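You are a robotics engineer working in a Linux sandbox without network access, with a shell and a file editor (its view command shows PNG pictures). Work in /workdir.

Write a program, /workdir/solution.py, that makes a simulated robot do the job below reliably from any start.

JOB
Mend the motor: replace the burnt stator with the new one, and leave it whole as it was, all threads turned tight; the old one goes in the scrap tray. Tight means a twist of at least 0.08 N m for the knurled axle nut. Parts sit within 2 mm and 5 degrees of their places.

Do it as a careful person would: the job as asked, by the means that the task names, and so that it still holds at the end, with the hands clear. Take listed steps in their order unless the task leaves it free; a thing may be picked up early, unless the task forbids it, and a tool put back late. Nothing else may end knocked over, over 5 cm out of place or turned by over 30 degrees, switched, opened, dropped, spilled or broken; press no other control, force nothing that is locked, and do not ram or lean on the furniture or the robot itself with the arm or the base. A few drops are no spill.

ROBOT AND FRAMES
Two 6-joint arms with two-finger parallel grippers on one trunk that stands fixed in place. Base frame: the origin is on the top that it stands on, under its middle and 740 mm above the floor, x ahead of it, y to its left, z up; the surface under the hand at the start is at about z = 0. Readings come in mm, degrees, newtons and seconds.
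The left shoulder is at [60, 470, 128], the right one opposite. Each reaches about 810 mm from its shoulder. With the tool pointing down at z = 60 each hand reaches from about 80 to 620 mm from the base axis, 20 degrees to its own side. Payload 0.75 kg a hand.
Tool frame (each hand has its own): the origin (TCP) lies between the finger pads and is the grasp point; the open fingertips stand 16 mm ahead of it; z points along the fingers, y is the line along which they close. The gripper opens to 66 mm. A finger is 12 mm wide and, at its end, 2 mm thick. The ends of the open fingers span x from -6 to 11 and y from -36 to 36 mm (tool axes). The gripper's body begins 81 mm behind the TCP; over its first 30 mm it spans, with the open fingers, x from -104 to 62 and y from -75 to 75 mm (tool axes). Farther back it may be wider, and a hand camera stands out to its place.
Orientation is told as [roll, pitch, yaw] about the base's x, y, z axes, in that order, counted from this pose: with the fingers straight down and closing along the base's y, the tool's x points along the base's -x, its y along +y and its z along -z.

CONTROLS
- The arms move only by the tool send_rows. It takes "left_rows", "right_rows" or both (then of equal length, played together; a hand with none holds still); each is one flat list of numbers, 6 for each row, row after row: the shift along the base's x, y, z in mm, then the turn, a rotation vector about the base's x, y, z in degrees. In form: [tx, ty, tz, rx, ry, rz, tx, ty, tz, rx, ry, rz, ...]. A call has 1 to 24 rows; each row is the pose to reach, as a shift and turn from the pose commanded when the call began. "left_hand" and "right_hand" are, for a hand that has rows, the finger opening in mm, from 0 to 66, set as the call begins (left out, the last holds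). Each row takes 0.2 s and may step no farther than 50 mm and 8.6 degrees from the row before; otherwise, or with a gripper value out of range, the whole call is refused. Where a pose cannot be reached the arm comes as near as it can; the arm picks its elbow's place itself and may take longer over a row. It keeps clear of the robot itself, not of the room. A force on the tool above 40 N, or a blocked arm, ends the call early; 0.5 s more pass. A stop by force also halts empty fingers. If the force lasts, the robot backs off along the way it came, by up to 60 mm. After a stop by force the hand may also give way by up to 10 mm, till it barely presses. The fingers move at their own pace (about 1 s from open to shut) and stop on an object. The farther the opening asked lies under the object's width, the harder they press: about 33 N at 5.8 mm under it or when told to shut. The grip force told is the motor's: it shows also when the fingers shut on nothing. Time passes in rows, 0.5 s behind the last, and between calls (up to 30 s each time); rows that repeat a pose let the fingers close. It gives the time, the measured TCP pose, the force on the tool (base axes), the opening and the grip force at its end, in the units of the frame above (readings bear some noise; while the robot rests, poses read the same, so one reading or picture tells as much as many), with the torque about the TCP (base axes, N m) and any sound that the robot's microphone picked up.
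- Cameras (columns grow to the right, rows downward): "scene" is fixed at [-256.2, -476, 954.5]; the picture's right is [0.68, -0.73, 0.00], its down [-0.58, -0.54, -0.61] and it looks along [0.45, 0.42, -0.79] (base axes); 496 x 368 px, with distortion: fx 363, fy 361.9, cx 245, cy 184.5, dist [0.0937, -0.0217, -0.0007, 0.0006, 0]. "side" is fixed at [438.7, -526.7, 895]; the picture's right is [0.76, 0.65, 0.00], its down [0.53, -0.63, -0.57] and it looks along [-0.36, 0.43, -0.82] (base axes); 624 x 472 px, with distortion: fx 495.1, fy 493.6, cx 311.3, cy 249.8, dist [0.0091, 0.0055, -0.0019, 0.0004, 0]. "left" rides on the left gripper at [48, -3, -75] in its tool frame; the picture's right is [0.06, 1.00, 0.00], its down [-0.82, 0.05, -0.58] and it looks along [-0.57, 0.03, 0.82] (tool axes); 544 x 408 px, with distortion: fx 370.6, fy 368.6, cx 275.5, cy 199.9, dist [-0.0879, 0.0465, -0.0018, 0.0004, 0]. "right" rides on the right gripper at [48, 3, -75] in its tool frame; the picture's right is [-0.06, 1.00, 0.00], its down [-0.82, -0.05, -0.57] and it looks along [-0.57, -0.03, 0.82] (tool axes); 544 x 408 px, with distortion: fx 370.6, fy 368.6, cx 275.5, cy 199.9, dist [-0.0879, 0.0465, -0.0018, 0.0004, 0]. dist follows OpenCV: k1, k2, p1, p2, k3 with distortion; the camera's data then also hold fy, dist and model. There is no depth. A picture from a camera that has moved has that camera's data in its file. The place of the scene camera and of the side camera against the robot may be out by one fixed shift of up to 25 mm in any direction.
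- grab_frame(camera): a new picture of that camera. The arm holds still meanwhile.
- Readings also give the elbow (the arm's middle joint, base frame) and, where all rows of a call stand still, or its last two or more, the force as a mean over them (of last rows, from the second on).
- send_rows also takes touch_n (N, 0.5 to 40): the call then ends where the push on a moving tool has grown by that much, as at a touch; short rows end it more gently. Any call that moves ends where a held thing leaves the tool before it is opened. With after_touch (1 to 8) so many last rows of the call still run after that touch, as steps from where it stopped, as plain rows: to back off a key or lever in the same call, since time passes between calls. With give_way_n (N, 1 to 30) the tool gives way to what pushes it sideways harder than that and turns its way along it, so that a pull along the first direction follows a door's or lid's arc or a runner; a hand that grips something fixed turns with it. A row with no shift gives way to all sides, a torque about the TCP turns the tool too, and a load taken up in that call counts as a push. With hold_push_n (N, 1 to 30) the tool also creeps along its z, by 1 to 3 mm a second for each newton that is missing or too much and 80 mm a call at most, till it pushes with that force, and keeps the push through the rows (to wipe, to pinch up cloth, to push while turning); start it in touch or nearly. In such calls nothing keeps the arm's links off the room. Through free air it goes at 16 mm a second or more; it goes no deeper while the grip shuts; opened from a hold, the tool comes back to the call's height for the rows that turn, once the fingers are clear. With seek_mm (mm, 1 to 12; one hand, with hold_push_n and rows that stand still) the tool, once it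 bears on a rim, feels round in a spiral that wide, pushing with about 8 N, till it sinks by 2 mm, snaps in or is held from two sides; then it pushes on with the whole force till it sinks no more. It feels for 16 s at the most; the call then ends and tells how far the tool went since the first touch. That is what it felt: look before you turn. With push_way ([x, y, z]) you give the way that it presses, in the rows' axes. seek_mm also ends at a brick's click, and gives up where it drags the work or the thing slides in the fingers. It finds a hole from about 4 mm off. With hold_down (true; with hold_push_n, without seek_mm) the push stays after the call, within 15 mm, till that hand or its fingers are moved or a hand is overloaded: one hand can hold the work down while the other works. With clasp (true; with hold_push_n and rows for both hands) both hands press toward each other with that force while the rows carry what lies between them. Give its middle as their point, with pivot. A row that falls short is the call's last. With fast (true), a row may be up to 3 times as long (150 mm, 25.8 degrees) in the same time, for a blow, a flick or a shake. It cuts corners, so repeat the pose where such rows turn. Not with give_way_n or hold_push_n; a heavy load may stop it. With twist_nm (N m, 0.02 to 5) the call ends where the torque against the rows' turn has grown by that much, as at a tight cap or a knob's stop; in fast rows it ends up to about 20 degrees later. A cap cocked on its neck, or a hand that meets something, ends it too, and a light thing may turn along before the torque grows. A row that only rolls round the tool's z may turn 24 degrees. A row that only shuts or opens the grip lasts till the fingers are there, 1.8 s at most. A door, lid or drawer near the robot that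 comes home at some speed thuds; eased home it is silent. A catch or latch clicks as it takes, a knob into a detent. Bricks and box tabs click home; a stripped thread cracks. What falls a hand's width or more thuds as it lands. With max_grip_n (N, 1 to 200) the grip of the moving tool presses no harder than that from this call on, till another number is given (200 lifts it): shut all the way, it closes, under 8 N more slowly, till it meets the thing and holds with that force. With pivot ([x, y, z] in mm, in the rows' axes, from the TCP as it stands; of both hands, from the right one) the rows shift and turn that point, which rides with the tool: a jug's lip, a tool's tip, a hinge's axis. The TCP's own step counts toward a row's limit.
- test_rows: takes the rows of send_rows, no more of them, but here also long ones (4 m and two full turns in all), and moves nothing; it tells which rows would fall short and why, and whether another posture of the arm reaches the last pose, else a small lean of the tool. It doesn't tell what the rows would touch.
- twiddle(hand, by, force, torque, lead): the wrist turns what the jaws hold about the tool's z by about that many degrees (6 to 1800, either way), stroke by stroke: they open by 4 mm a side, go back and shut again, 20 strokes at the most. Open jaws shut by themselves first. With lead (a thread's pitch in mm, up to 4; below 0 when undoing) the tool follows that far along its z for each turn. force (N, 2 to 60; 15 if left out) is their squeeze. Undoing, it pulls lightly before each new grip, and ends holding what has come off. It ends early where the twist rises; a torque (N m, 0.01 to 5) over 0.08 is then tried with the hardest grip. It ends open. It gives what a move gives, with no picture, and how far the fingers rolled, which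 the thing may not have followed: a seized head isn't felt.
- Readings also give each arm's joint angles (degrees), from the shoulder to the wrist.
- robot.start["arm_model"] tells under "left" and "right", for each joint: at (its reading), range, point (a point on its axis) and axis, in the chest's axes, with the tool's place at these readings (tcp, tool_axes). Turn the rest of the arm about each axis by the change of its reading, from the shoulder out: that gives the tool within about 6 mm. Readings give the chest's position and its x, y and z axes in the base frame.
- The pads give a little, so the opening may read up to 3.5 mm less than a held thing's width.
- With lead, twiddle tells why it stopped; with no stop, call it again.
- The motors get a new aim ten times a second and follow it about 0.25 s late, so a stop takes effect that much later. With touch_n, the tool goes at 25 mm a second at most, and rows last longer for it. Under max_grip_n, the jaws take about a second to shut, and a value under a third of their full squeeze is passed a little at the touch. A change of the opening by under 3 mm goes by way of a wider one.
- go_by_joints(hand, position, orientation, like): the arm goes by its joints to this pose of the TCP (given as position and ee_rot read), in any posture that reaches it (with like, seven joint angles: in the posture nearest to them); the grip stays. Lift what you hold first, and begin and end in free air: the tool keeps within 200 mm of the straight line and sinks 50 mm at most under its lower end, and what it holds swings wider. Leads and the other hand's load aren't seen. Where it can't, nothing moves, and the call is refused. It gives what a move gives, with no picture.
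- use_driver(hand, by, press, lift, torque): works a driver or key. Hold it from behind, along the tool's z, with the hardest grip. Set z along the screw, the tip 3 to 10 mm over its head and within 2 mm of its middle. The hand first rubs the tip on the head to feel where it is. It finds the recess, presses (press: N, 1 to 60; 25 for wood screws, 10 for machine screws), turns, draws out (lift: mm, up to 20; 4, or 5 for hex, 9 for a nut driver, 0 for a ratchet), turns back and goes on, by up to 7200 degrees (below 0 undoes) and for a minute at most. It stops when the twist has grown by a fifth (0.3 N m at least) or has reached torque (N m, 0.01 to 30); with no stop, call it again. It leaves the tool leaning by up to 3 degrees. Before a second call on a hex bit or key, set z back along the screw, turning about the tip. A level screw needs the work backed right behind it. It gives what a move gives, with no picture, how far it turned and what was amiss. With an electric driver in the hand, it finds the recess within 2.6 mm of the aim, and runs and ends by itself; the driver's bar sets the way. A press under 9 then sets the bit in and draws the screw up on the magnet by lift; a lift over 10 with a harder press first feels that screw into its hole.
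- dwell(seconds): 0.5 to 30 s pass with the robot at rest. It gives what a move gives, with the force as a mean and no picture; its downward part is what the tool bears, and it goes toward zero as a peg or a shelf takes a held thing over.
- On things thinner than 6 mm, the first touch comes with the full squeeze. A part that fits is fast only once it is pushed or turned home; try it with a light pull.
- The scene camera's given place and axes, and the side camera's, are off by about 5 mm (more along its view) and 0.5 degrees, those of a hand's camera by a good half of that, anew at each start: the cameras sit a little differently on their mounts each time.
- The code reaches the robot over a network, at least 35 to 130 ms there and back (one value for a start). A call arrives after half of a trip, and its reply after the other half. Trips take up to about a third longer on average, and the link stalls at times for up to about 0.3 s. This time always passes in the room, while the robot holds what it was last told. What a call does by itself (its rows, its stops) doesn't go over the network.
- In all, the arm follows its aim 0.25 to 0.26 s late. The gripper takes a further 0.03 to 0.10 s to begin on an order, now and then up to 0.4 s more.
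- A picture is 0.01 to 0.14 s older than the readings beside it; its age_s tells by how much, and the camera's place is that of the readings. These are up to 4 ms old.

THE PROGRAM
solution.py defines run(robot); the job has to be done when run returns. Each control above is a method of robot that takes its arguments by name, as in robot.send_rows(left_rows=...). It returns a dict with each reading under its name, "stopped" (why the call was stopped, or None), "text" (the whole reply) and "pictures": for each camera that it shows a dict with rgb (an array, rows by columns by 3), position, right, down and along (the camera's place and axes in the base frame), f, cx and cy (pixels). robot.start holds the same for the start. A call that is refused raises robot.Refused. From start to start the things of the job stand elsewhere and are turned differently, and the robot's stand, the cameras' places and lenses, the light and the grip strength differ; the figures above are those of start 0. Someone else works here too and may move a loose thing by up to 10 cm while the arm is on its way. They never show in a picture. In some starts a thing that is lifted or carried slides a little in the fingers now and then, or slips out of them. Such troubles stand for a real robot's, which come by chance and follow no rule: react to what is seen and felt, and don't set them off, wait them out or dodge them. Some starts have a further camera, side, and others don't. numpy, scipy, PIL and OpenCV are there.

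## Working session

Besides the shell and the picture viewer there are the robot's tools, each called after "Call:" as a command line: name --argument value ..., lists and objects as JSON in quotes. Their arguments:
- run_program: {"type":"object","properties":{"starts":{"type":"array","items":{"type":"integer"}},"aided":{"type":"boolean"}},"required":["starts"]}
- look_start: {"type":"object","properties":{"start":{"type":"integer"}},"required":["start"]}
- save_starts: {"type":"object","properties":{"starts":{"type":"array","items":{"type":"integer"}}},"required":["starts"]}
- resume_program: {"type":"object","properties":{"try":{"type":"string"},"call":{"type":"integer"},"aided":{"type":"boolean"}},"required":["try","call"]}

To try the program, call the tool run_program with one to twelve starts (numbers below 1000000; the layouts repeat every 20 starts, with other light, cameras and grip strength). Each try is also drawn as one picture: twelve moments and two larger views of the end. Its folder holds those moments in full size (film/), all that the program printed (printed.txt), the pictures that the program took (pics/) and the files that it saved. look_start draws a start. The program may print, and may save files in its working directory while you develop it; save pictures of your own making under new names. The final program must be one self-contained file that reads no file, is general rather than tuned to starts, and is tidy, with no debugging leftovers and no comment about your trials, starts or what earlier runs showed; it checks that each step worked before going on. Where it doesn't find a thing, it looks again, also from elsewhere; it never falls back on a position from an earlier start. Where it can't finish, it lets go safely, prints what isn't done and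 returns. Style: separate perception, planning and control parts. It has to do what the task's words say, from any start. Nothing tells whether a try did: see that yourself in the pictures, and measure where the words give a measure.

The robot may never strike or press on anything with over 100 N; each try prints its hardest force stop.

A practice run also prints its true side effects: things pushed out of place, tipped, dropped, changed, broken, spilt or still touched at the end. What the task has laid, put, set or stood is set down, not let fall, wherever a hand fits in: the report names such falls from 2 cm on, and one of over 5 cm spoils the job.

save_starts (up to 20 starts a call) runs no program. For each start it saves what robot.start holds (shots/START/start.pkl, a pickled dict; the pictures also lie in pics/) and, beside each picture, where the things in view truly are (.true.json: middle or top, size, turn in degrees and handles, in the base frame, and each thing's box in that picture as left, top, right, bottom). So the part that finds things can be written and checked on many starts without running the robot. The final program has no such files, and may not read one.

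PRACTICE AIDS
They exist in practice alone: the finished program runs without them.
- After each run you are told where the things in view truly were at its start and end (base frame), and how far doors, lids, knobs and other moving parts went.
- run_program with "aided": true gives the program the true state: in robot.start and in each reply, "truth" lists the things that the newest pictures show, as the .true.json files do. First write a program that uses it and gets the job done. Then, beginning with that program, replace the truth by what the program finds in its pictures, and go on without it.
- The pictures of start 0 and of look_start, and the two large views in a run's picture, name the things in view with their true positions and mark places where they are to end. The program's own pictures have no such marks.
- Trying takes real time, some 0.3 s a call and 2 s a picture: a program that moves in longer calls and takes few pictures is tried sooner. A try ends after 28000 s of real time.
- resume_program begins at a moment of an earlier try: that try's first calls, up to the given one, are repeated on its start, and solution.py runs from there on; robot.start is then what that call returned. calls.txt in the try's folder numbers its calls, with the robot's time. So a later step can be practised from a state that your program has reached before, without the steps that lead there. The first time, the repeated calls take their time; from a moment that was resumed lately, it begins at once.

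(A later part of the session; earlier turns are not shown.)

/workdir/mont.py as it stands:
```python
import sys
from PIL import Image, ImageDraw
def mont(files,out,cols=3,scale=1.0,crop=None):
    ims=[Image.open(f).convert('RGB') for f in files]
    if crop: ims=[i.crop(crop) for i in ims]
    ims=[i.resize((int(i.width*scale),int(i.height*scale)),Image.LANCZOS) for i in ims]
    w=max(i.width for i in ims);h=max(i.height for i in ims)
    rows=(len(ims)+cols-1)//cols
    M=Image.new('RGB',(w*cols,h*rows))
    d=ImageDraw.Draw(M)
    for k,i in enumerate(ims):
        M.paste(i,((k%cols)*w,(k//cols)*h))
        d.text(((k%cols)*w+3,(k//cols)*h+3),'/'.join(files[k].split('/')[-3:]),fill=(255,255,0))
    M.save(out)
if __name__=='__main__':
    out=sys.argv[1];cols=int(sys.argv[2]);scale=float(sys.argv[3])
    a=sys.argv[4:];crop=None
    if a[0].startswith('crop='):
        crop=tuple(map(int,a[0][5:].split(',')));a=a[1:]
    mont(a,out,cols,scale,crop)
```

View /workdir/v/a.png

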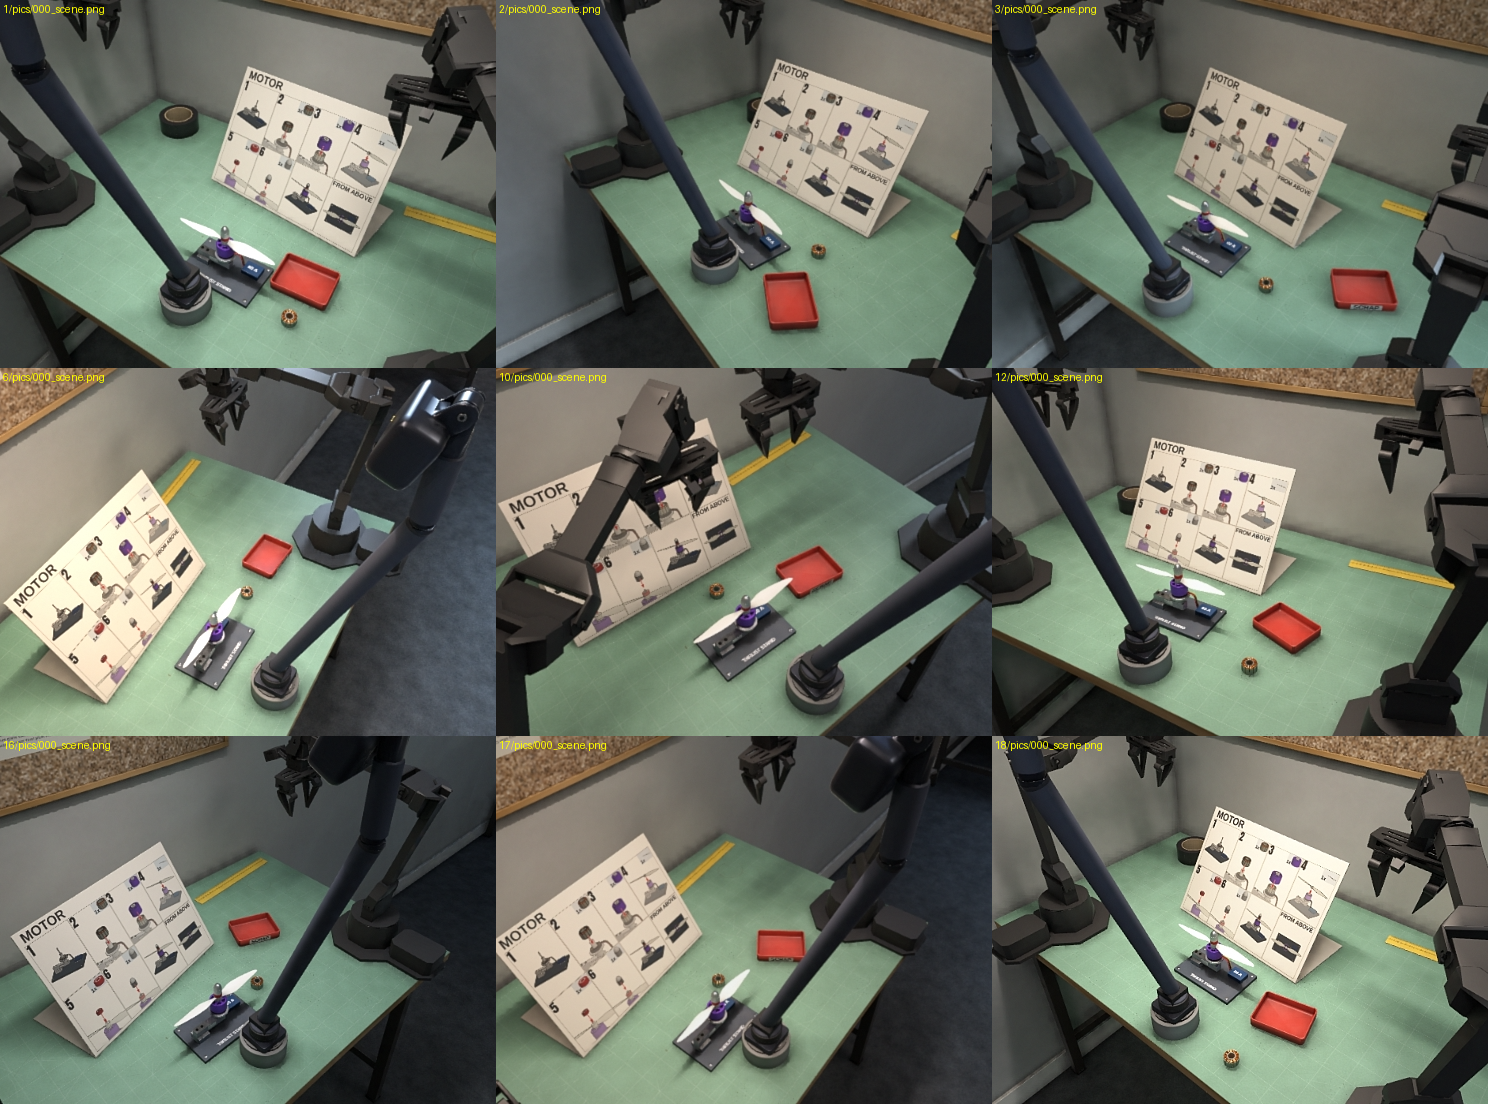

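View /workdir/v/b.png

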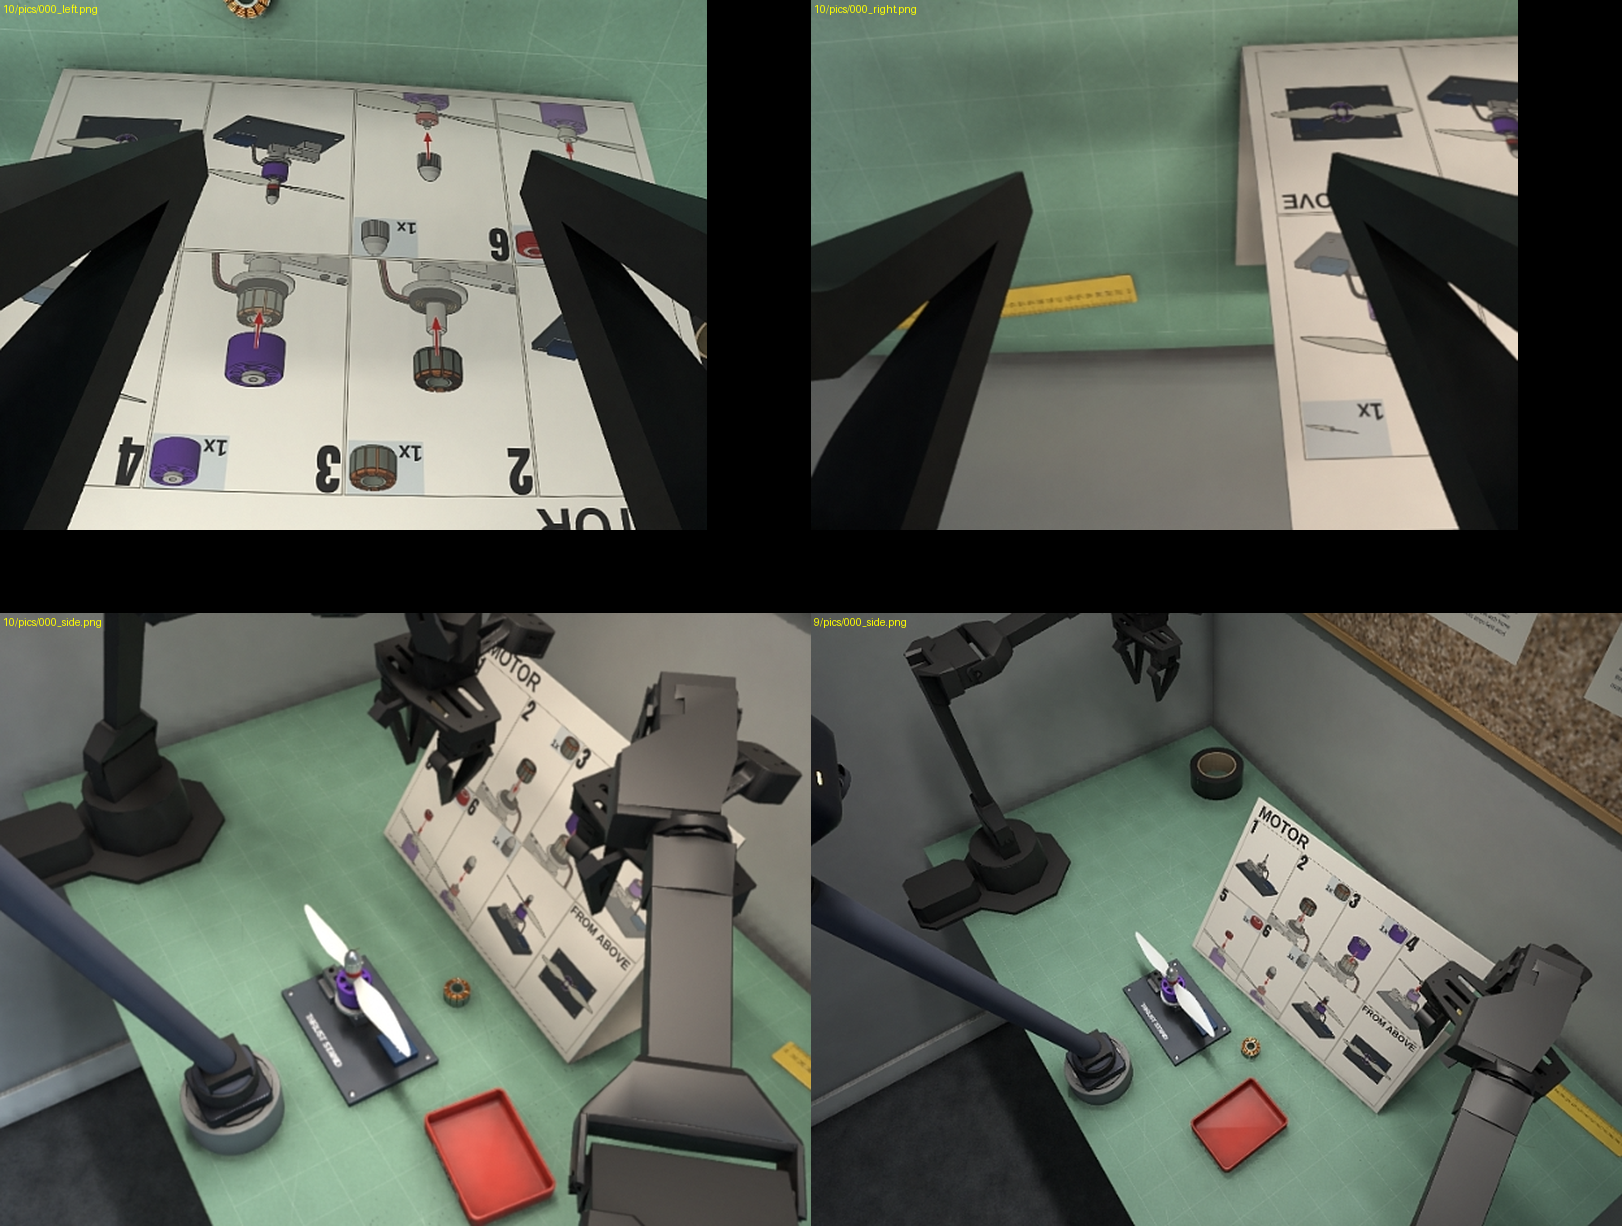

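```bash
cd /workdir; cat > solution.py <<'E'
import numpy as np, pickle, os, sys
from scipy.spatial.transform import Rotation as Rot
R0=np.diag([-1.,1,-1])
def rot(rpy): return Rot.from_euler('xyz',rpy,degrees=True).as_matrix()@R0
def run(robot):
    print(os.getcwd(), os.listdir('.'), sys.version, os.path.exists('/workdir/mont.py'))
    S=[robot.start]
    T={t['name']:t for t in robot.start['truth']} if isinstance(robot.start['truth'],list) else robot.start['truth']
    print(T)
    m=np.array(T['knurled axle nut']['centre'])
    def show(r):
        print(r['time_s'],r['right_position'],r['right_ee_rot'],r['right_force'],r['right_joint angles'],r['stopped'],list(r.get('pictures',{})))
    def go(p,rpy,hand=None):
        s=S[-1]
        d=np.array(p)-s['right_position']
        rv=Rot.from_matrix(rot(rpy)@rot(s['right_ee_rot']).T).as_rotvec(degrees=True)
        n=int(max(np.linalg.norm(d)/25,np.linalg.norm(rv)/7,1))+1
        n=min(n,22)
        rows=[np.r_[d,rv]*(k+1)/n for k in range(n)]
        rows+=[rows[-1]]
        kw={} if hand is None else {'right_hand':hand}
        r=robot.send_rows(right_rows=[float(x) for x in np.ravel(rows)],**kw)
        S.append(r); print('to',p,rpy);show(r)
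        return r
    def pic(c='right'):
        r=robot.grab_frame(camera=c); print(r['text'][:300]); S.append({**S[-1],**r})
    r=go([200,-250,300],[0,0,45]); print(r['text'])
    pic()
    go([m[0],m[1]-60,240],[0,0,85]); pic()
    go([m[0],m[1],170],[0,0,85]); pic()
    go([m[0],m[1],170],[0,0,85]); 
    go([m[0],m[1],170],[0,0,85]); 
    go([m[0],m[1],145],[0,0,85]); pic()
    go([m[0],m[1],180],[0,0,85]); 
    go([m[0],m[1],180],[0,0,130]); pic()
    go([m[0],m[1],180],[0,0,175]); pic()
    go([m[0]+30,m[1],130],[0,0,175]); pic(); pic('scene');pic('side')
    go([m[0]+30,m[1],200],[0,0,175]);
    go([m[0]+30,m[1],200],[0,0,90]);
    go([m[0]+30,m[1],200],[0,0,10]); pic()
    go([m[0]+30,m[1],240],[0,-25,10]); pic()
    go([m[0]+30,m[1]+100,240],[0,-25,10]); pic()
    pickle.dump(S,open('log.pkl','wb'))
E
```

```text
(no output)
```

Call:
run_program --starts '[14]' --aided true

```text
start 14: the program ran to its end; ended at 28 s after 27 calls; force stops 0; side effects: none; picture: runs/002_start14/film.png
truly, at the start (base frame, mm): new stator middle [197.0, -117.0, 10.0], turned -111.0 degrees; purple motor bell middle [158.0, 30.0, 80.0], turned -90.0 degrees; long white propeller middle [158.0, 30.0, 98.0], turned -90.0 degrees; red thrust bearing middle [158.0, 30.0, 107.0], turned -90.0 degrees; knurled axle nut middle [158.0, 30.0, 124.0], turned -90.0 degrees; scrap tray top [140.0, -248.0, 4.0], turned -94.0 degrees; scrap tray middle [140.0, -248.0, 12.0], turned -94.0 degrees; duct tape middle [533.0, 460.0, 24.0], turned -60.0 degrees; ruler middle [563.0, -380.0, 2.0], turned -84.0 degrees; leaflet middle [419.0, 30.0, 133.0], turned -102.0 degrees
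truly, at the end (base frame, mm): new stator middle [197.0, -117.0, 10.0], turned -111.0 degrees; purple motor bell middle [158.0, 30.0, 80.0], turned -90.0 degrees; long white propeller middle [158.0, 30.0, 98.0], turned -90.0 degrees; red thrust bearing middle [158.0, 30.0, 107.0], turned -90.0 degrees; knurled axle nut middle [158.0, 30.0, 124.0], turned -90.0 degrees; scrap tray top [140.0, -248.0, 4.0], turned -94.0 degrees; leaflet middle [419.0, 30.0, 133.0], turned -102.0 degrees; duct tape middle [533.0, 460.0, 24.0], turned -60.0 degrees; scrap tray middle [140.0, -248.0, 12.0], turned -94.0 degrees
, 1.0, 0.0], [0.0, 0.0, 1.0]]
taken
to [np.float64(158.0), np.float64(-30.0), 240] [0, 0, 85]
5.0 [156.3, -36.2, 237.3] [0.4, -0.4, 85.1] [-3.9, -15.9, -8.3] [77.3, 17.2, 0.0, 65.2, 0.4, 97.3, -7.8] None []
taken
to [np.float64(158.0), np.float64(30.0), 170] [0, 0, 85]
6.7 [157.7, 29.2, 170.8] [0.4, 0.0, 85.2] [-3.4, -20.2, -5.7] [78.8, 32.0, 0.0, 54.3, 0.3, 93.9, -6.4] None []
taken
to [np.float64(158.0), np.float64(30.0), 170] [0, 0, 85]
7.9 [157.7, 30.4, 170.8] [0.0, -0.2, 85.2] [-2.9, -16.4, -4.8] [79.0, 32.1, 0.0, 54.1, 0.0, 93.7, -6.3] None []
to [np.float64(158.0), np.float64(30.0), 170] [0, 0, 85]
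9.0 [157.5, 31.1, 170.2] [-0.1, -0.2, 84.8] [-2.5, -12.4, -4.9] [79.0, 32.3, 0.0, 53.8, -0.1, 93.7, -5.8] None []
to [np.float64(158.0), np.float64(30.0), 145] [0, 0, 85]
10.2 [158.1, 32.4, 149.3] [-0.3, -0.3, 84.8] [1.9, 4.5, 5.7] [79.1, 32.4, 0.0, 57.7, -0.3, 89.7, -5.8] None []
taken
to [np.float64(158.0), np.float64(30.0), 180] [0, 0, 85]
11.4 [157.2, 27.7, 171.1] [-0.1, 0.9, 85.1] [-3.7, -16.6, -7.1] [79.0, 32.3, 0.0, 53.6, -0.2, 95.0, -6.1] None []
to [np.float64(158.0), np.float64(30.0), 180] [0, 0, 130]
13.6 [156.6, 29.9, 181.9] [0.7, -0.3, 129.9] [-4.1, -19.1, -6.8] [78.8, 32.8, 0.0, 50.8, 0.7, 96.8, -51.1] None []
taken
to [np.float64(158.0), np.float64(30.0), 180] [0, 0, 175]
15.8 [157.9, 31.0, 181.7] [0.6, -1.2, 174.9] [-4.9, -22.0, -8.0] [78.5, 33.5, 0.0, 49.5, 1.1, 97.6, -96.3] None []
taken
to [np.float64(188.0), np.float64(30.0), 130] [0, 0, 175]
17.3 [186.6, 32.0, 133.6] [-0.7, 0.1, 175.3] [1.1, 5.6, 4.3] [75.8, 33.6, 0.0, 58.6, 0.0, 87.1, -99.5] None []
taken
taken
taken
to [np.float64(188.0), np.float64(30.0), 200] [0, 0, 175]
18.8 [187.9, 26.8, 196.8] [0.4, -0.2, 175.1] [-5.9, -22.2, -9.6] [75.5, 34.7, 0.0, 44.6, 0.0, 101.1, -99.6] None []
to [np.float64(188.0), np.float64(30.0), 200] [0, 0, 90]
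22.2 [190.8, 32.0, 200.5] [-0.7, 1.0, 90.2] [-3.4, -13.3, -4.3] [75.8, 37.5, 0.0, 38.9, -1.0, 104.4, -14.7] None []
to [np.float64(188.0), np.float64(30.0), 200] [0, 0, 10]
25.4 [188.8, 32.5, 190.0] [-2.0, 0.2, 9.8] [0.1, 1.5, -1.0] [75.9, 38.1, 0.0, 40.0, -0.6, 103.8, 65.9] None []
taken
to [np.float64(188.0), np.float64(30.0), 240] [0, -25, 10]
27.0 [188.0, 32.6, 233.7] [-1.0, -24.7, 10.9] [2.4, 24.1, 7.6] [84.7, 28.9, 0.0, 50.8, -24.0, 93.7, 71.0] None []
taken
to [np.float64(188.0), np.float64(130.0), 240] [0, -25, 10]
28.0 [188.0, 70.1, 251.9] [1.0, -25.5, 10.0] [-0.1, -10.6, -3.6] [85.2, 46.4, 0.0, 15.7, -25.6, 108.1, 64.7] None []
taken
```

```bash
cd /workdir; ls runs/002_start14 runs/002_start14/pics; head -c 2500 runs/002_start14/printed.txt; cat runs/002_start14/calls.txt | cut -c1-200 | head; python3 mont.py v/a.png 3 1 $(ls runs/002_start14/pics/*right.png | tail -n +2)
```

```text
runs/002_start14:
calls.txt
film
film.png
log.pkl
pics
printed.txt
solution.py

runs/002_start14/pics:
000_left.json
000_left.png
000_right.json
000_right.png
000_scene.json
000_scene.png
000_side.json
000_side.png
002_right.json
002_right.png
005_right.json
005_right.png
007_right.json
007_right.png
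012_right.json
012_right.png
015_right.json
015_right.png
018_right.json
018_right.png
020_right.json
020_right.png
021_scene.json
021_scene.png
022_side.json
022_side.png
027_right.json
027_right.png
029_right.json
029_right.png
031_right.json
031_right.png
/workdir/runs/002_start14 ['.link', 'solution.py', 'printed.txt', 'pics'] 3.13.15 (main, Aug  5 2026, 12:25:43) [GCC 15.3.0] True
{'new stator': {'name': 'new stator', 'centre': [197.0, -117.0, 10.0], 'size': [31.0, 31.0, 19.0], 'yaw': -111.0, 'tilt': 0, 'foot_top_z': [0.0, 19.0]}, 'purple motor bell': {'name': 'purple motor bell', 'centre': [158.0, 30.0, 80.0], 'size': [38.0, 38.0, 26.0], 'yaw': -90.0, 'tilt': 0, 'foot_top_z': [67.0, 93.0]}, 'long white propeller': {'name': 'long white propeller', 'centre': [158.0, 30.0, 98.0], 'size': [228.0, 24.0, 10.0], 'yaw': -90.0, 'tilt': 0, 'foot_top_z': [93.0, 103.0]}, 'red thrust bearing': {'name': 'red thrust bearing', 'centre': [158.0, 30.0, 107.0], 'size': [18.0, 18.0, 8.0], 'yaw': -90.0, 'tilt': 0, 'foot_top_z': [103.0, 111.0]}, 'knurled axle nut': {'name': 'knurled axle nut', 'centre': [158.0, 30.0, 124.0], 'size': [18.0, 18.0, 24.0], 'yaw': -90.0, 'tilt': 0, 'foot_top_z': [111.0, 136.0]}, 'scrap tray': {'name': 'scrap tray', 'centre': [140.0, -248.0, 12.0], 'size': [120.0, 90.0, 24.0], 'yaw': -94.0, 'tilt': 0, 'foot_top_z': [0.0, 24.0]}, 'duct tape': {'name': 'duct tape', 'centre': [533.0, 460.0, 24.0], 'size': [115.0, 115.0, 48.0], 'yaw': -60.0, 'tilt': 0, 'foot_top_z': [0.0, 48.0]}, 'ruler': {'name': 'ruler', 'centre': [563.0, -380.0, 2.0], 'size': [312.0, 34.0, 3.0], 'yaw': -84.0, 'tilt': 0, 'foot_top_z': [0.0, 3.0]}, 'leaflet': {'name': 'leaflet', 'centre': [419.0, 30.0, 133.0], 'size': [420.0, 193.0, 265.0], 'yaw': -102.0, 'tilt': 0, 'foot_top_z': [0.0, 265.0]}}
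to [200, -250, 300] [0, 0, 45]
2.2 [202.2, -247.5, 298.4] [0.1, 0.9, 44.7] [6.5, 7.7, 8.7] [57.2, -16.0, 0.0, 93.5, 0.3, 103.5, 12.5] None []
time_s: 2.2
left_position: [300.5, 470.4, 325.4]
left_ee_rot: [0.0, 0.5, -0.1]
left_force: [1.2, 0.1, 1.0]
left_torque: [0.02, 0.03, -0.04]
left_grip_width: 66.1
left_grip_force: 0.1
left_joint angles: [-0.1, -19.2, 0.0, 90.9, 0.0, 108.9, -0.2]
left_elbow: [17.3, 471.7, 428.5]
right_position: [202.2, -247.5, 298.4]
right_ee_rot: [0.1, 0.9, 44.7]
right_force: [6.5, 7.7, 8.7]
right_torque: [-0.24, 0.09, -0.03]
right_grip_width: 66.2
right_grip_force: 0.0
right_joint angles: [57.2, -16.0, 0.0, 93.5, 0.3, 103.5, 12.5]
right_elbow: [44.1, -492.8, 433.8]
right joints allow a turn about the tool's z of: [160.0, -180.0]
chest position: [0.1, -0.1, 128.0]
chest axes: [[1.0, 0.0, 0.0], [0.0, 1.0, 0.0], [0.0, 0.0, 1.0]]
taken
to [np.float64(158.0), np.float64(-30.0), 240] [0, 0, 85]
5.0 [156.3, -36.2, 237.3] [0.4, -1 2.2 s send_rows
2 2.2 s grab_frame
3 5.0 s send_rows
4 5.1 s grab_frame
5 6.7 s send_rows
6 6.7 s grab_frame
7 7.9 s send_rows
8 9.0 s send_rows
9 10.2 s send_rows
10 10.3 s grab_frame
```

View /workdir/v/a.png

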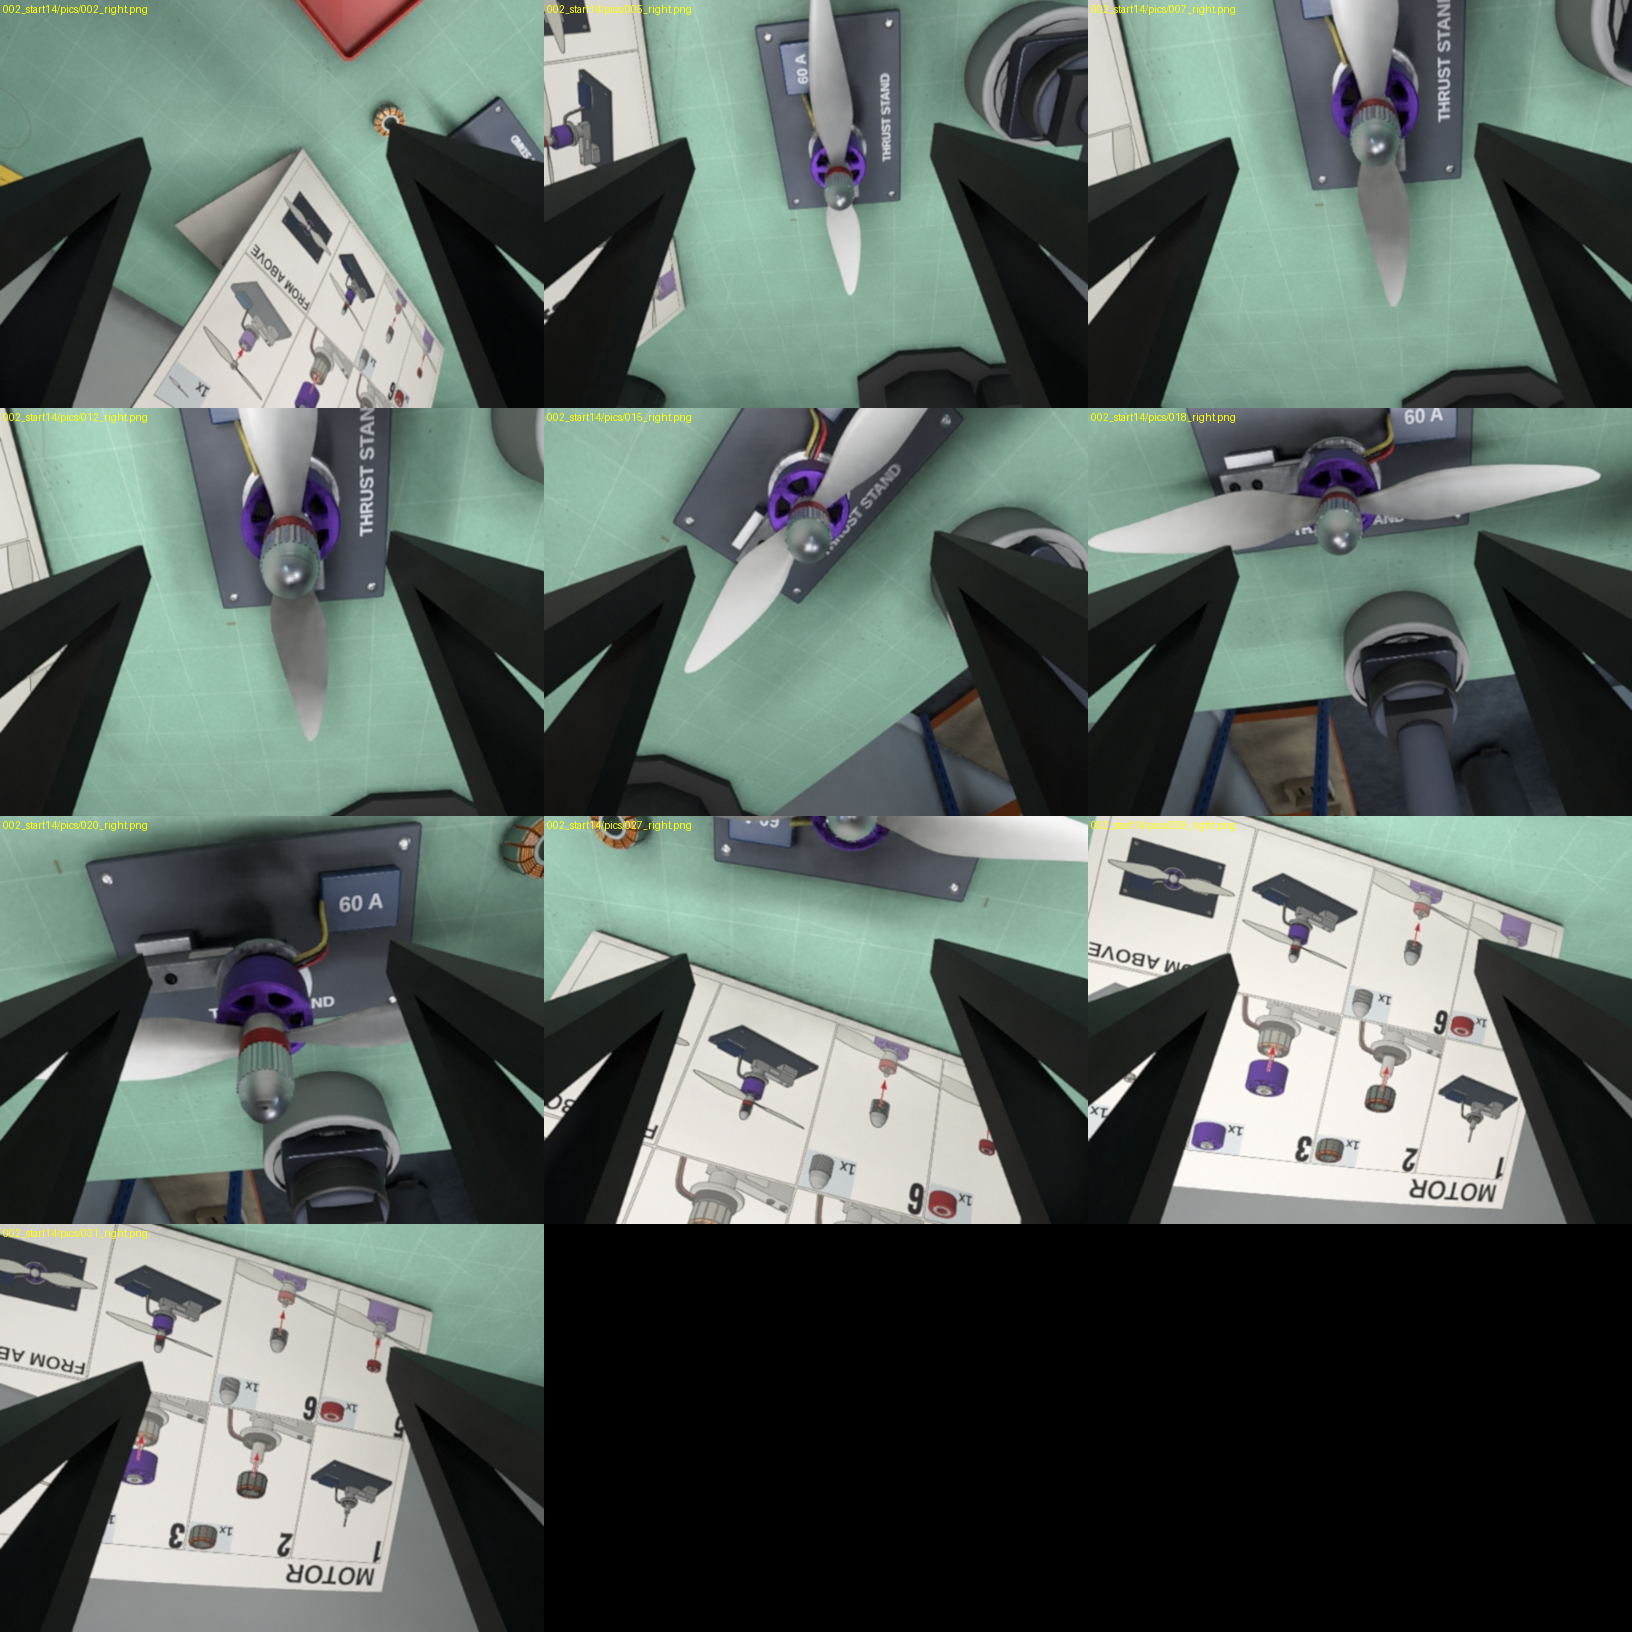

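```bash
cd /workdir; R=runs/002_start14/pics; python3 - <<'E'
from PIL import Image
R='runs/002_start14/pics/'
a=Image.open(R+'020_right.png').resize((1088,816),Image.BICUBIC)
b=Image.open(R+'005_right.png').crop((180,0,400,310)).resize((579,816),Image.BICUBIC)
M=Image.new('RGB',(1088+579,816));M.paste(a,(0,0));M.paste(b,(1088,0));M.save('v/a.png')
a=Image.open(R+'029_right.png').crop((90,30,480,380)).rotate(180).resize((1170,1050),Image.BICUBIC);a.save('v/b.png')
E
```

```text
(no output)
```

View /workdir/v/a.png

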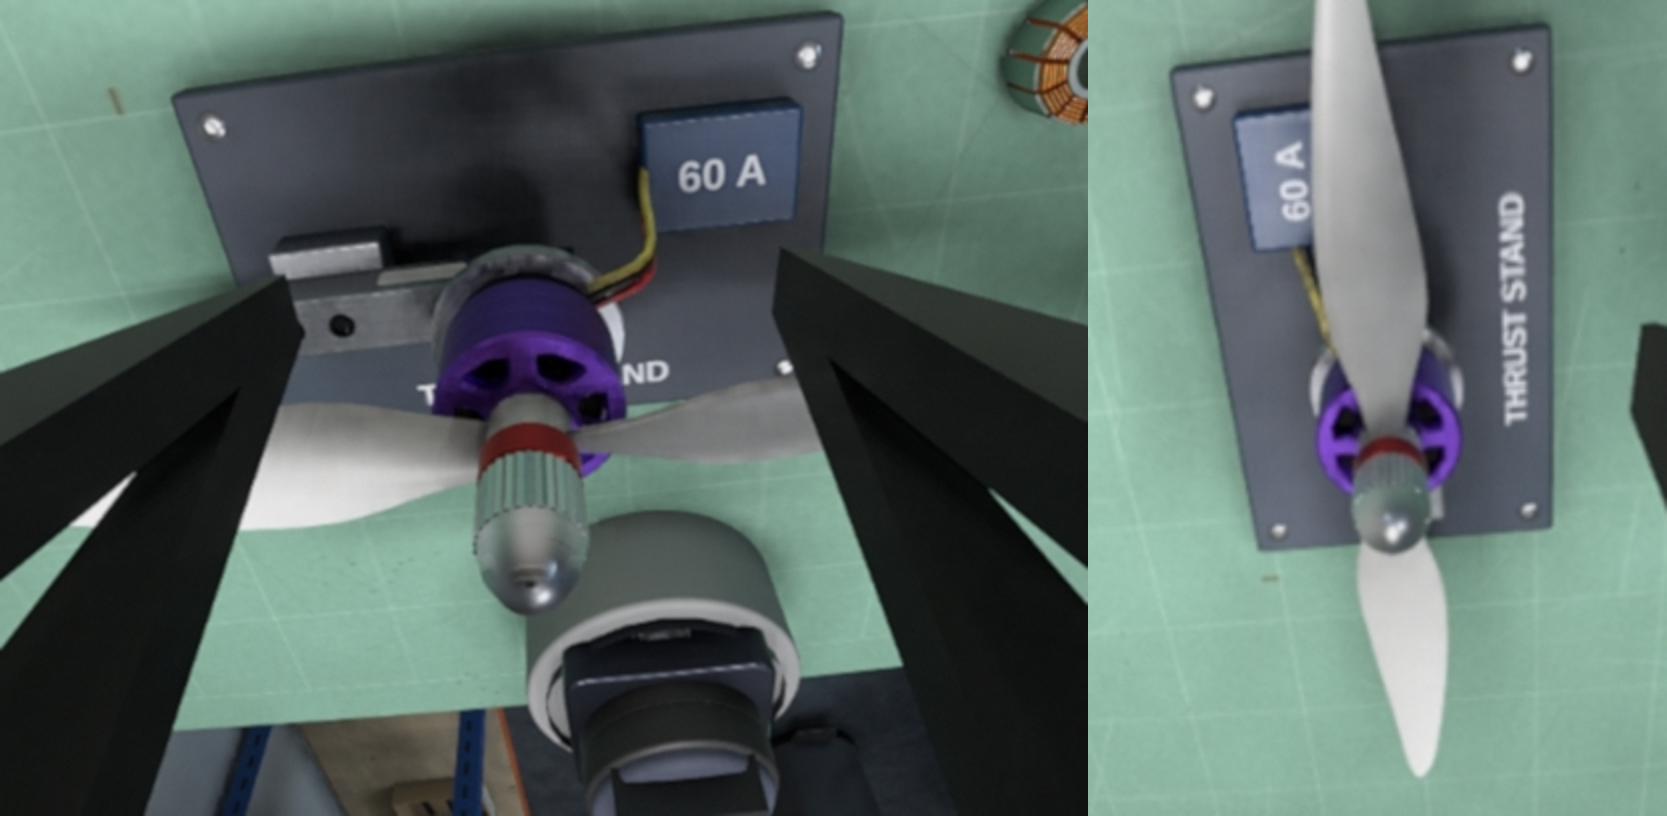

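View /workdir/v/b.png

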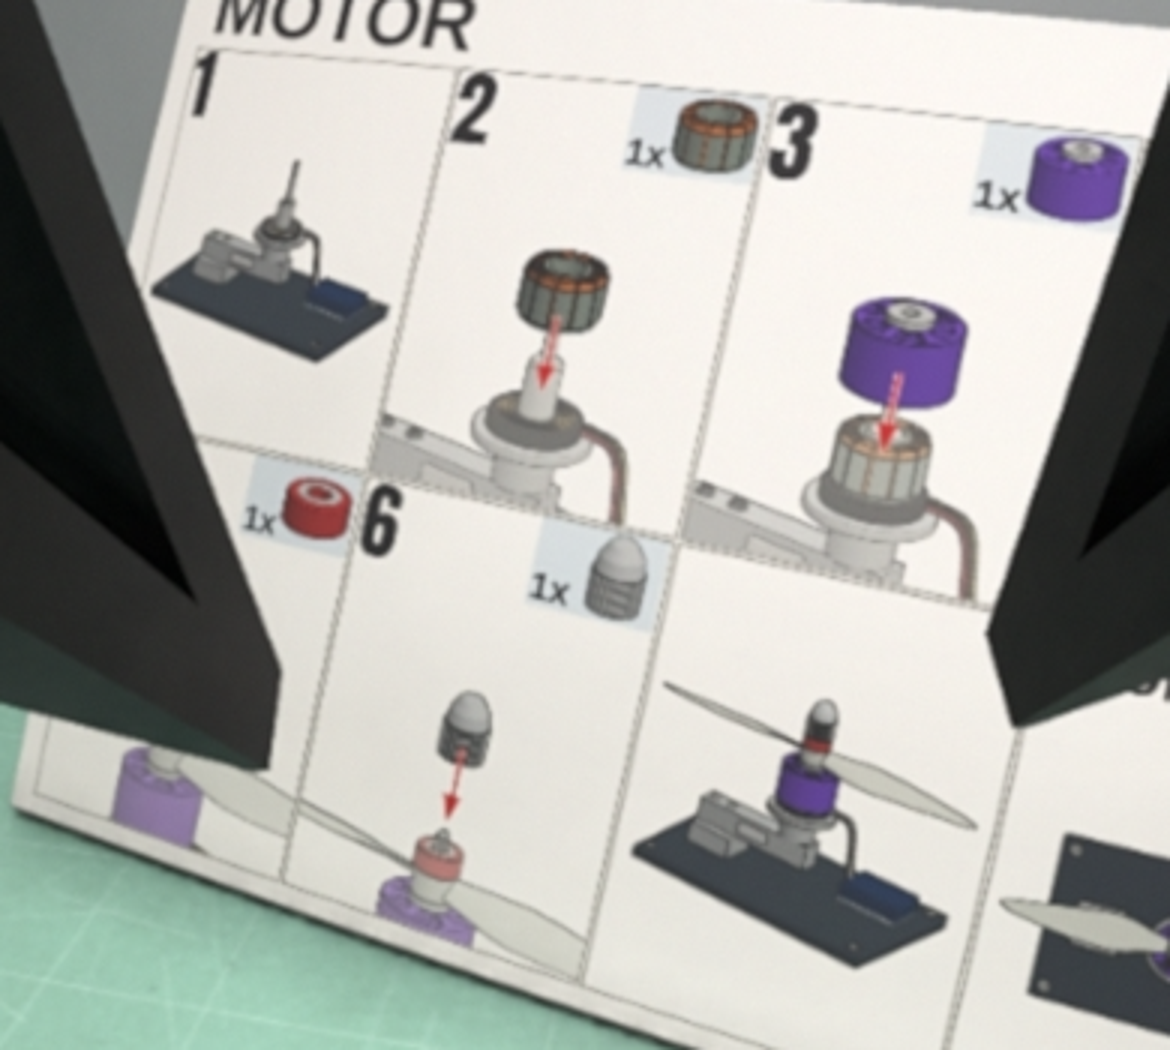

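```bash
cd /workdir; cat > dev.py <<'E'
import numpy as np, json, cv2, glob, pickle
from PIL import Image
from scipy.spatial.transform import Rotation as Rot
from scipy.optimize import least_squares
def load(f):
    f=f.replace('.png','').replace('.json','')
    d=json.load(open(f+'.json'))
    for k in('position','right','down','along','dist'): d[k]=np.array(d[k],float)
    d['rgb']=np.array(Image.open(f+'.png').convert('RGB'))
    return d
def KD(p): return np.array([[p['f'],0,p['cx']],[0,p['fy'],p['cy']],[0,0,1.]]),np.array(p['dist'],float)
def pose(p):
    R=np.array([p['right'],p['down'],p['along']]).T
    u,s,v=np.linalg.svd(R); return u@v,np.array(p['position'],float)
def proj(p,X,R=None,t=None):
    if R is None: R,t=pose(p)
    K,D=KD(p); Xc=(np.atleast_2d(X)-t)@R
    return cv2.projectPoints(Xc.astype(float),np.zeros(3),np.zeros(3),K,D)[0][:,0]
def back(p,uv,z,R=None,t=None):
    if R is None: R,t=pose(p)
    K,D=KD(p); n=cv2.undistortPoints(np.array(uv,float).reshape(-1,1,2),K,D)[:,0]
    d=np.c_[n,np.ones(len(n))]@R.T
    return t+d*((z-t[2])/d[:,2])[:,None]
E
python3 - <<'E'
from dev import *
R='runs/002_start14/pics/'
p=load(R+'005_right')
def z(a): return np.array([[180+(x-1088+.5)/2.632-.5,(y+.5)/2.632-.5] for x,y in a])
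sc=z([(1203,97),(1523,61),(1528,510),(1279,530)]); co=z([(1172,72),(1550,28),(1552,526),(1260,549)])
print(back(p,sc,8).round(1)-[158,30,0]);print(back(p,co,6).round(1)-[158,30,0])
K,D=KD(p)
for a,b in[(77,47),(82,52),(80,50),(83,48),(82,47),(87,52),(77,52)]:
    X=np.array([[b,-a,8],[-b,-a,8],[-b,a,8],[b,a,8.]])+[158,30,0]
    ok,rv,tv=cv2.solvePnP(X,sc,K,D,flags=cv2.SOLVEPNP_IPPE)
    rv,tv=cv2.solvePnPRefineLM(X,sc,K,D,rv,tv)
    Rc=cv2.Rodrigues(rv)[0].T;t=-Rc@tv[:,0]
    R1,t1=pose(p)
    print(a,b,np.abs(proj(p,X,Rc,t)-sc).max().round(2),(t-t1).round(1),Rot.from_matrix(Rc@R1.T).as_rotvec(degrees=True).round(2),proj(p,[158,30,136],Rc,t),back(p,co,6,Rc,t)[:,:2].round(1).ravel()-[158,30]*4)
print(z([(1393,530)]))
E
```

```text
[[ 39.7 -60.5   8. ]
 [-53.9 -56.9   8. ]
 [-49.3 102.2   8. ]
 [ 45.5  97.4   8. ]]
[[ 47.4 -68.4   6. ]
 [-62.3 -64.4   6. ]
 [-58.6 112.6   6. ]
 [ 54.9 106.7   6. ]]
77 47 0.53 [ 0.6 -3.2  4. ] [-2.91 -1.49  1.89] [[295.10132232 203.50146669]] [ 55.3 -84.8 -55.2 -84.9 -55.7  86.4  55.4  86.4]
82 52 1.95 [-1.7  7.7 39.3] [-6.36 -1.68  1.86] [[292.65251029 181.82197803]] [ 61.4 -91.1 -61.2 -91.  -59.9  91.8  59.4  92. ]
80 50 1.39 [-0.7  3.2 25.4] [-5.04 -1.59  1.87] [[293.62245291 189.73175261]] [ 59.  -88.5 -58.8 -88.6 -58.2  89.6  57.8  89.7]
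83 48 7.4 [42.6 53.3 53. ] [-13.54   5.36   2.9 ] [[315.62727065 151.98630194]] [ 64.1 -90.1 -64.8 -91.6 -60.1  91.8  57.5  86.3]
82 47 8.62 [44.9 73.  52.4] [-16.47   5.8    3.03] [[316.57286641 140.62228242]] [ 64.3 -88.8 -65.3 -90.9 -58.8  90.   56.5  84.8]
87 52 0.21 [  0.4 -28.3  34.5] [-1.05 -1.44  1.89] [[295.57736211 197.73646168]] [ 61.  -95.5 -60.9 -95.6 -62.6  97.5  62.2  97.5]
77 52 4.53 [-13.4  43.2  37.2] [-11.59  -3.49   1.58] [[283.16686589 164.85159882]] [ 61.3 -87.1 -60.9 -86.5 -56.8  86.1  56.7  87.8]
[[295.57142857 201.05775076]]
```

```bash
cd /workdir; python3 - <<'E'
from dev import *
R='runs/002_start14/pics/'
p=load(R+'020_right');im=p['rgb']
print(im[22:40,150]); print(im[70,88:104]); print(im[50,410:426])
a=Image.fromarray(im).crop((75,30,175,105)).resize((800,600),Image.NEAREST)
b=Image.fromarray(im).crop((335,0,435,75)).resize((800,600),Image.NEAREST)
im=load(R+'012_right')['rgb']
c=Image.fromarray(im).crop((90,110,190,185)).resize((800,600),Image.NEAREST)
d=Image.fromarray(im).crop((335,110,455,200)).resize((800,600),Image.NEAREST)
M=Image.new('RGB',(1600,1200));M.paste(a,(0,0));M.paste(b,(800,0));M.paste(c,(0,600));M.paste(d,(800,600));M.resize((1200,900)).save('v/a.png')
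E
```

```text
[[ 90 117 102]
 [ 88 114 100]
 [ 86 113  98]
 [ 82 108  94]
 [ 82 107  94]
 [ 81 104  92]
 [ 79 101  90]
 [ 76  99  87]
 [ 76  97  86]
 [ 73  94  83]
 [ 70  91  80]
 [ 68  88  78]
 [ 65  84  74]
 [ 59  75  67]
 [ 42  55  50]
 [ 38  48  46]
 [ 39  47  48]
 [ 44  51  55]]
[[105 138 122]
 [106 138 122]
 [107 138 124]
 [100 127 117]
 [ 78  99  95]
 [ 63  76  79]
 [ 71  79  86]
 [ 79  84  93]
 [ 82  86  96]
 [ 82  86  96]
 [ 81  86  95]
 [ 80  85  93]
 [ 81  86  93]
 [ 82  88  94]
 [ 81  86  92]
 [ 78  82  88]]
[[ 78  83  91]
 [ 79  84  92]
 [ 78  83  92]
 [ 78  83  92]
 [ 79  83  94]
 [ 77  82  92]
 [ 68  75  83]
 [ 60  73  76]
 [ 77  96  93]
 [ 95 120 110]
 [ 99 128 115]
 [101 130 116]
 [107 136 122]
 [111 139 126]
 [109 138 124]
 [106 136 121]]
```

View /workdir/v/a.png

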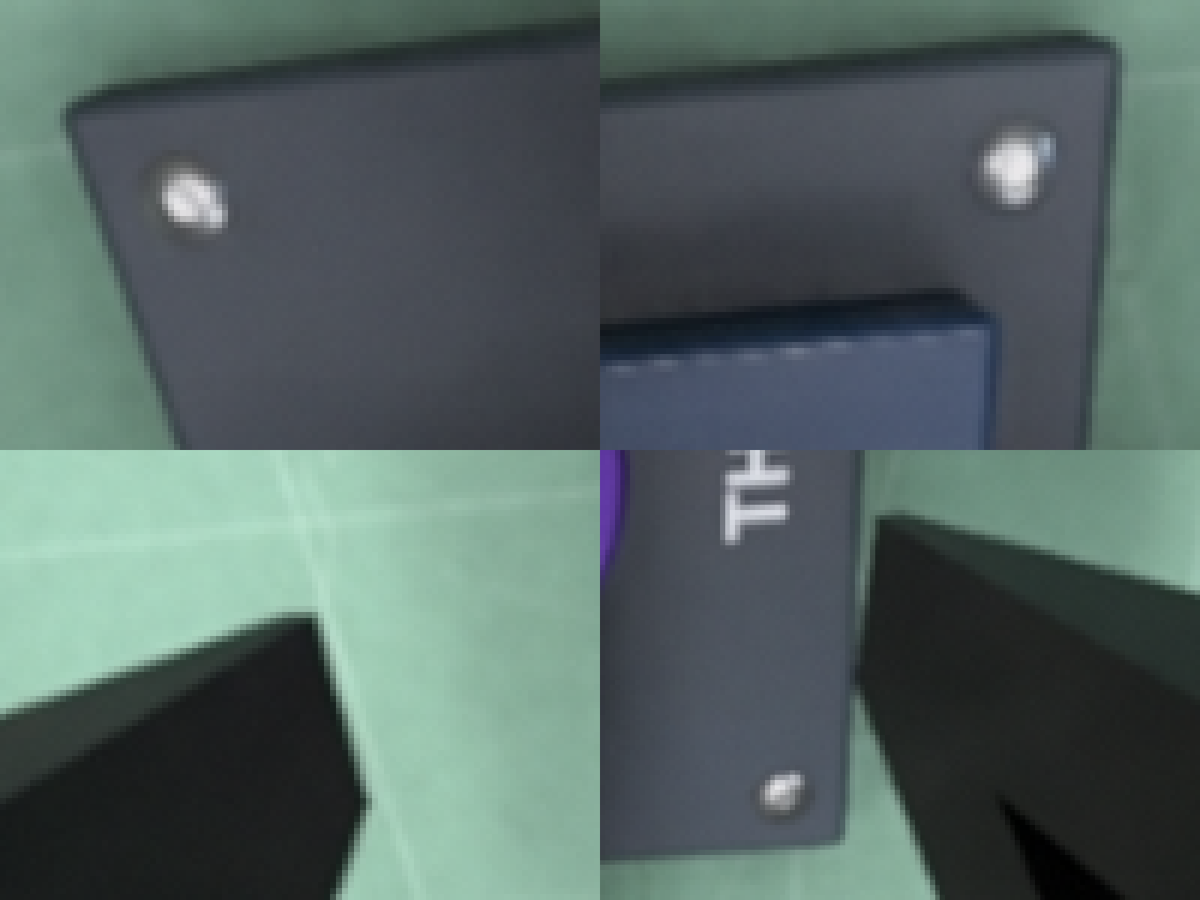

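```bash
cd /workdir; cat > exp.py <<'E'
import numpy as np, pickle
from scipy.spatial.transform import Rotation as Rot
R0=np.diag([-1.,1,-1])
def rot(rpy): return Rot.from_euler('xyz',rpy,degrees=True).as_matrix()@R0
class X:
    def __init__(s,robot,h='right'):
        s.robot=robot;s.h=h;s.r=robot.start;s.log=[]
        s.p=np.array(s.r[h+'_position'],float);s.R=rot(s.r[h+'_ee_rot'])
        s.note('start')
    def note(s,tag):
        s.log.append(dict(tag=tag,cp=s.p.copy(),cR=s.R.copy(),r={k:v for k,v in s.r.items() if k!='pictures'}))
    def cmd(s,p,R=None,step=25,hold=0,tag='',hand=None,**kw):
        R=s.R if R is None else R
        d=np.array(p,float)-s.p;rv=Rot.from_matrix(R@s.R.T).as_rotvec(degrees=True)
        n=min(int(max(np.linalg.norm(d)/step,np.linalg.norm(rv)/7))+1,24-hold)
        rows=[np.r_[d,rv]*(k+1)/n for k in range(n)];rows+=[rows[-1]]*hold
        if hand is not None: kw[s.h+'_hand']=hand
        s.r=s.robot.send_rows(**{s.h+'_rows':[float(x) for x in np.ravel(rows)]},**kw)
        s.p=np.array(p,float);s.R=R;s.note(tag)
        r=s.r;h=s.h
        print(tag,r['time_s'],s.p.round(1),r[h+'_position'],r[h+'_ee_rot'],r[h+'_force'],r[h+'_grip_width'],r['stopped'])
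    def pic(s,c=None,tag=''):
        r=s.robot.grab_frame(camera=c or s.h)
        s.log.append(dict(tag='pic'+tag,pic=r['pictures'][c or s.h],r={k:v for k,v in s.r.items() if k!='pictures'}))
        return r['pictures'][c or s.h]
    def save(s): pickle.dump(s.log,open('log.pkl','wb'))
E
cat > solution.py <<'E'
import sys; sys.path.insert(0,'/workdir')
from exp import *
def run(robot):
    T={t['name']:t for t in robot.start['truth']}
    m=np.array(T['knurled axle nut']['centre']);m[2]=0
    x=X(robot)
    x.cmd([180,-250,300],rot([0,0,80]))
    for w in (66,40,20,0,66):
        x.cmd(x.p,hand=w,hold=6);x.pic()
    x.cmd(m+[0,-60,240],rot([0,0,90]));x.pic()
    c=m+[0,0,190]
    x.cmd(c);x.pic()
    x.cmd(c,hold=8);x.pic()
    for ax in range(3):
        for k in [2,4,6,8,10,8,6,4,2,0,-2,-4,-6,-8,-10,-8,-6,-4,-2,0]:
            d=np.zeros(3);d[ax]=k*(1 if ax<2 else 2)
            x.cmd(c+d,tag=f'ax{ax}')
            if abs(k)==10 or k==0: x.pic()
    for ax in range(3):
        for k in [1,2,3,2,1,0,-1,-2,-3,-2,-1,0]:
            d=np.zeros(3);d[ax]=k
            x.cmd(c,Rot.from_rotvec(d,degrees=True).as_matrix()@rot([0,0,90]),tag=f'r{ax}')
            if abs(k)==3: x.pic()
    for dp,rpy in [([0,-100,200],[0,0,90]),([0,-150,130],[0,0,90]),([100,-150,130],[0,0,120]),([0,-100,230],[0,0,140]),([0,-40,200],[0,0,50]),([0,0,180],[0,0,130])]:
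        x.cmd(m+dp,rot(rpy));x.pic()
    x.save()
E
```

```text
(no output)
```

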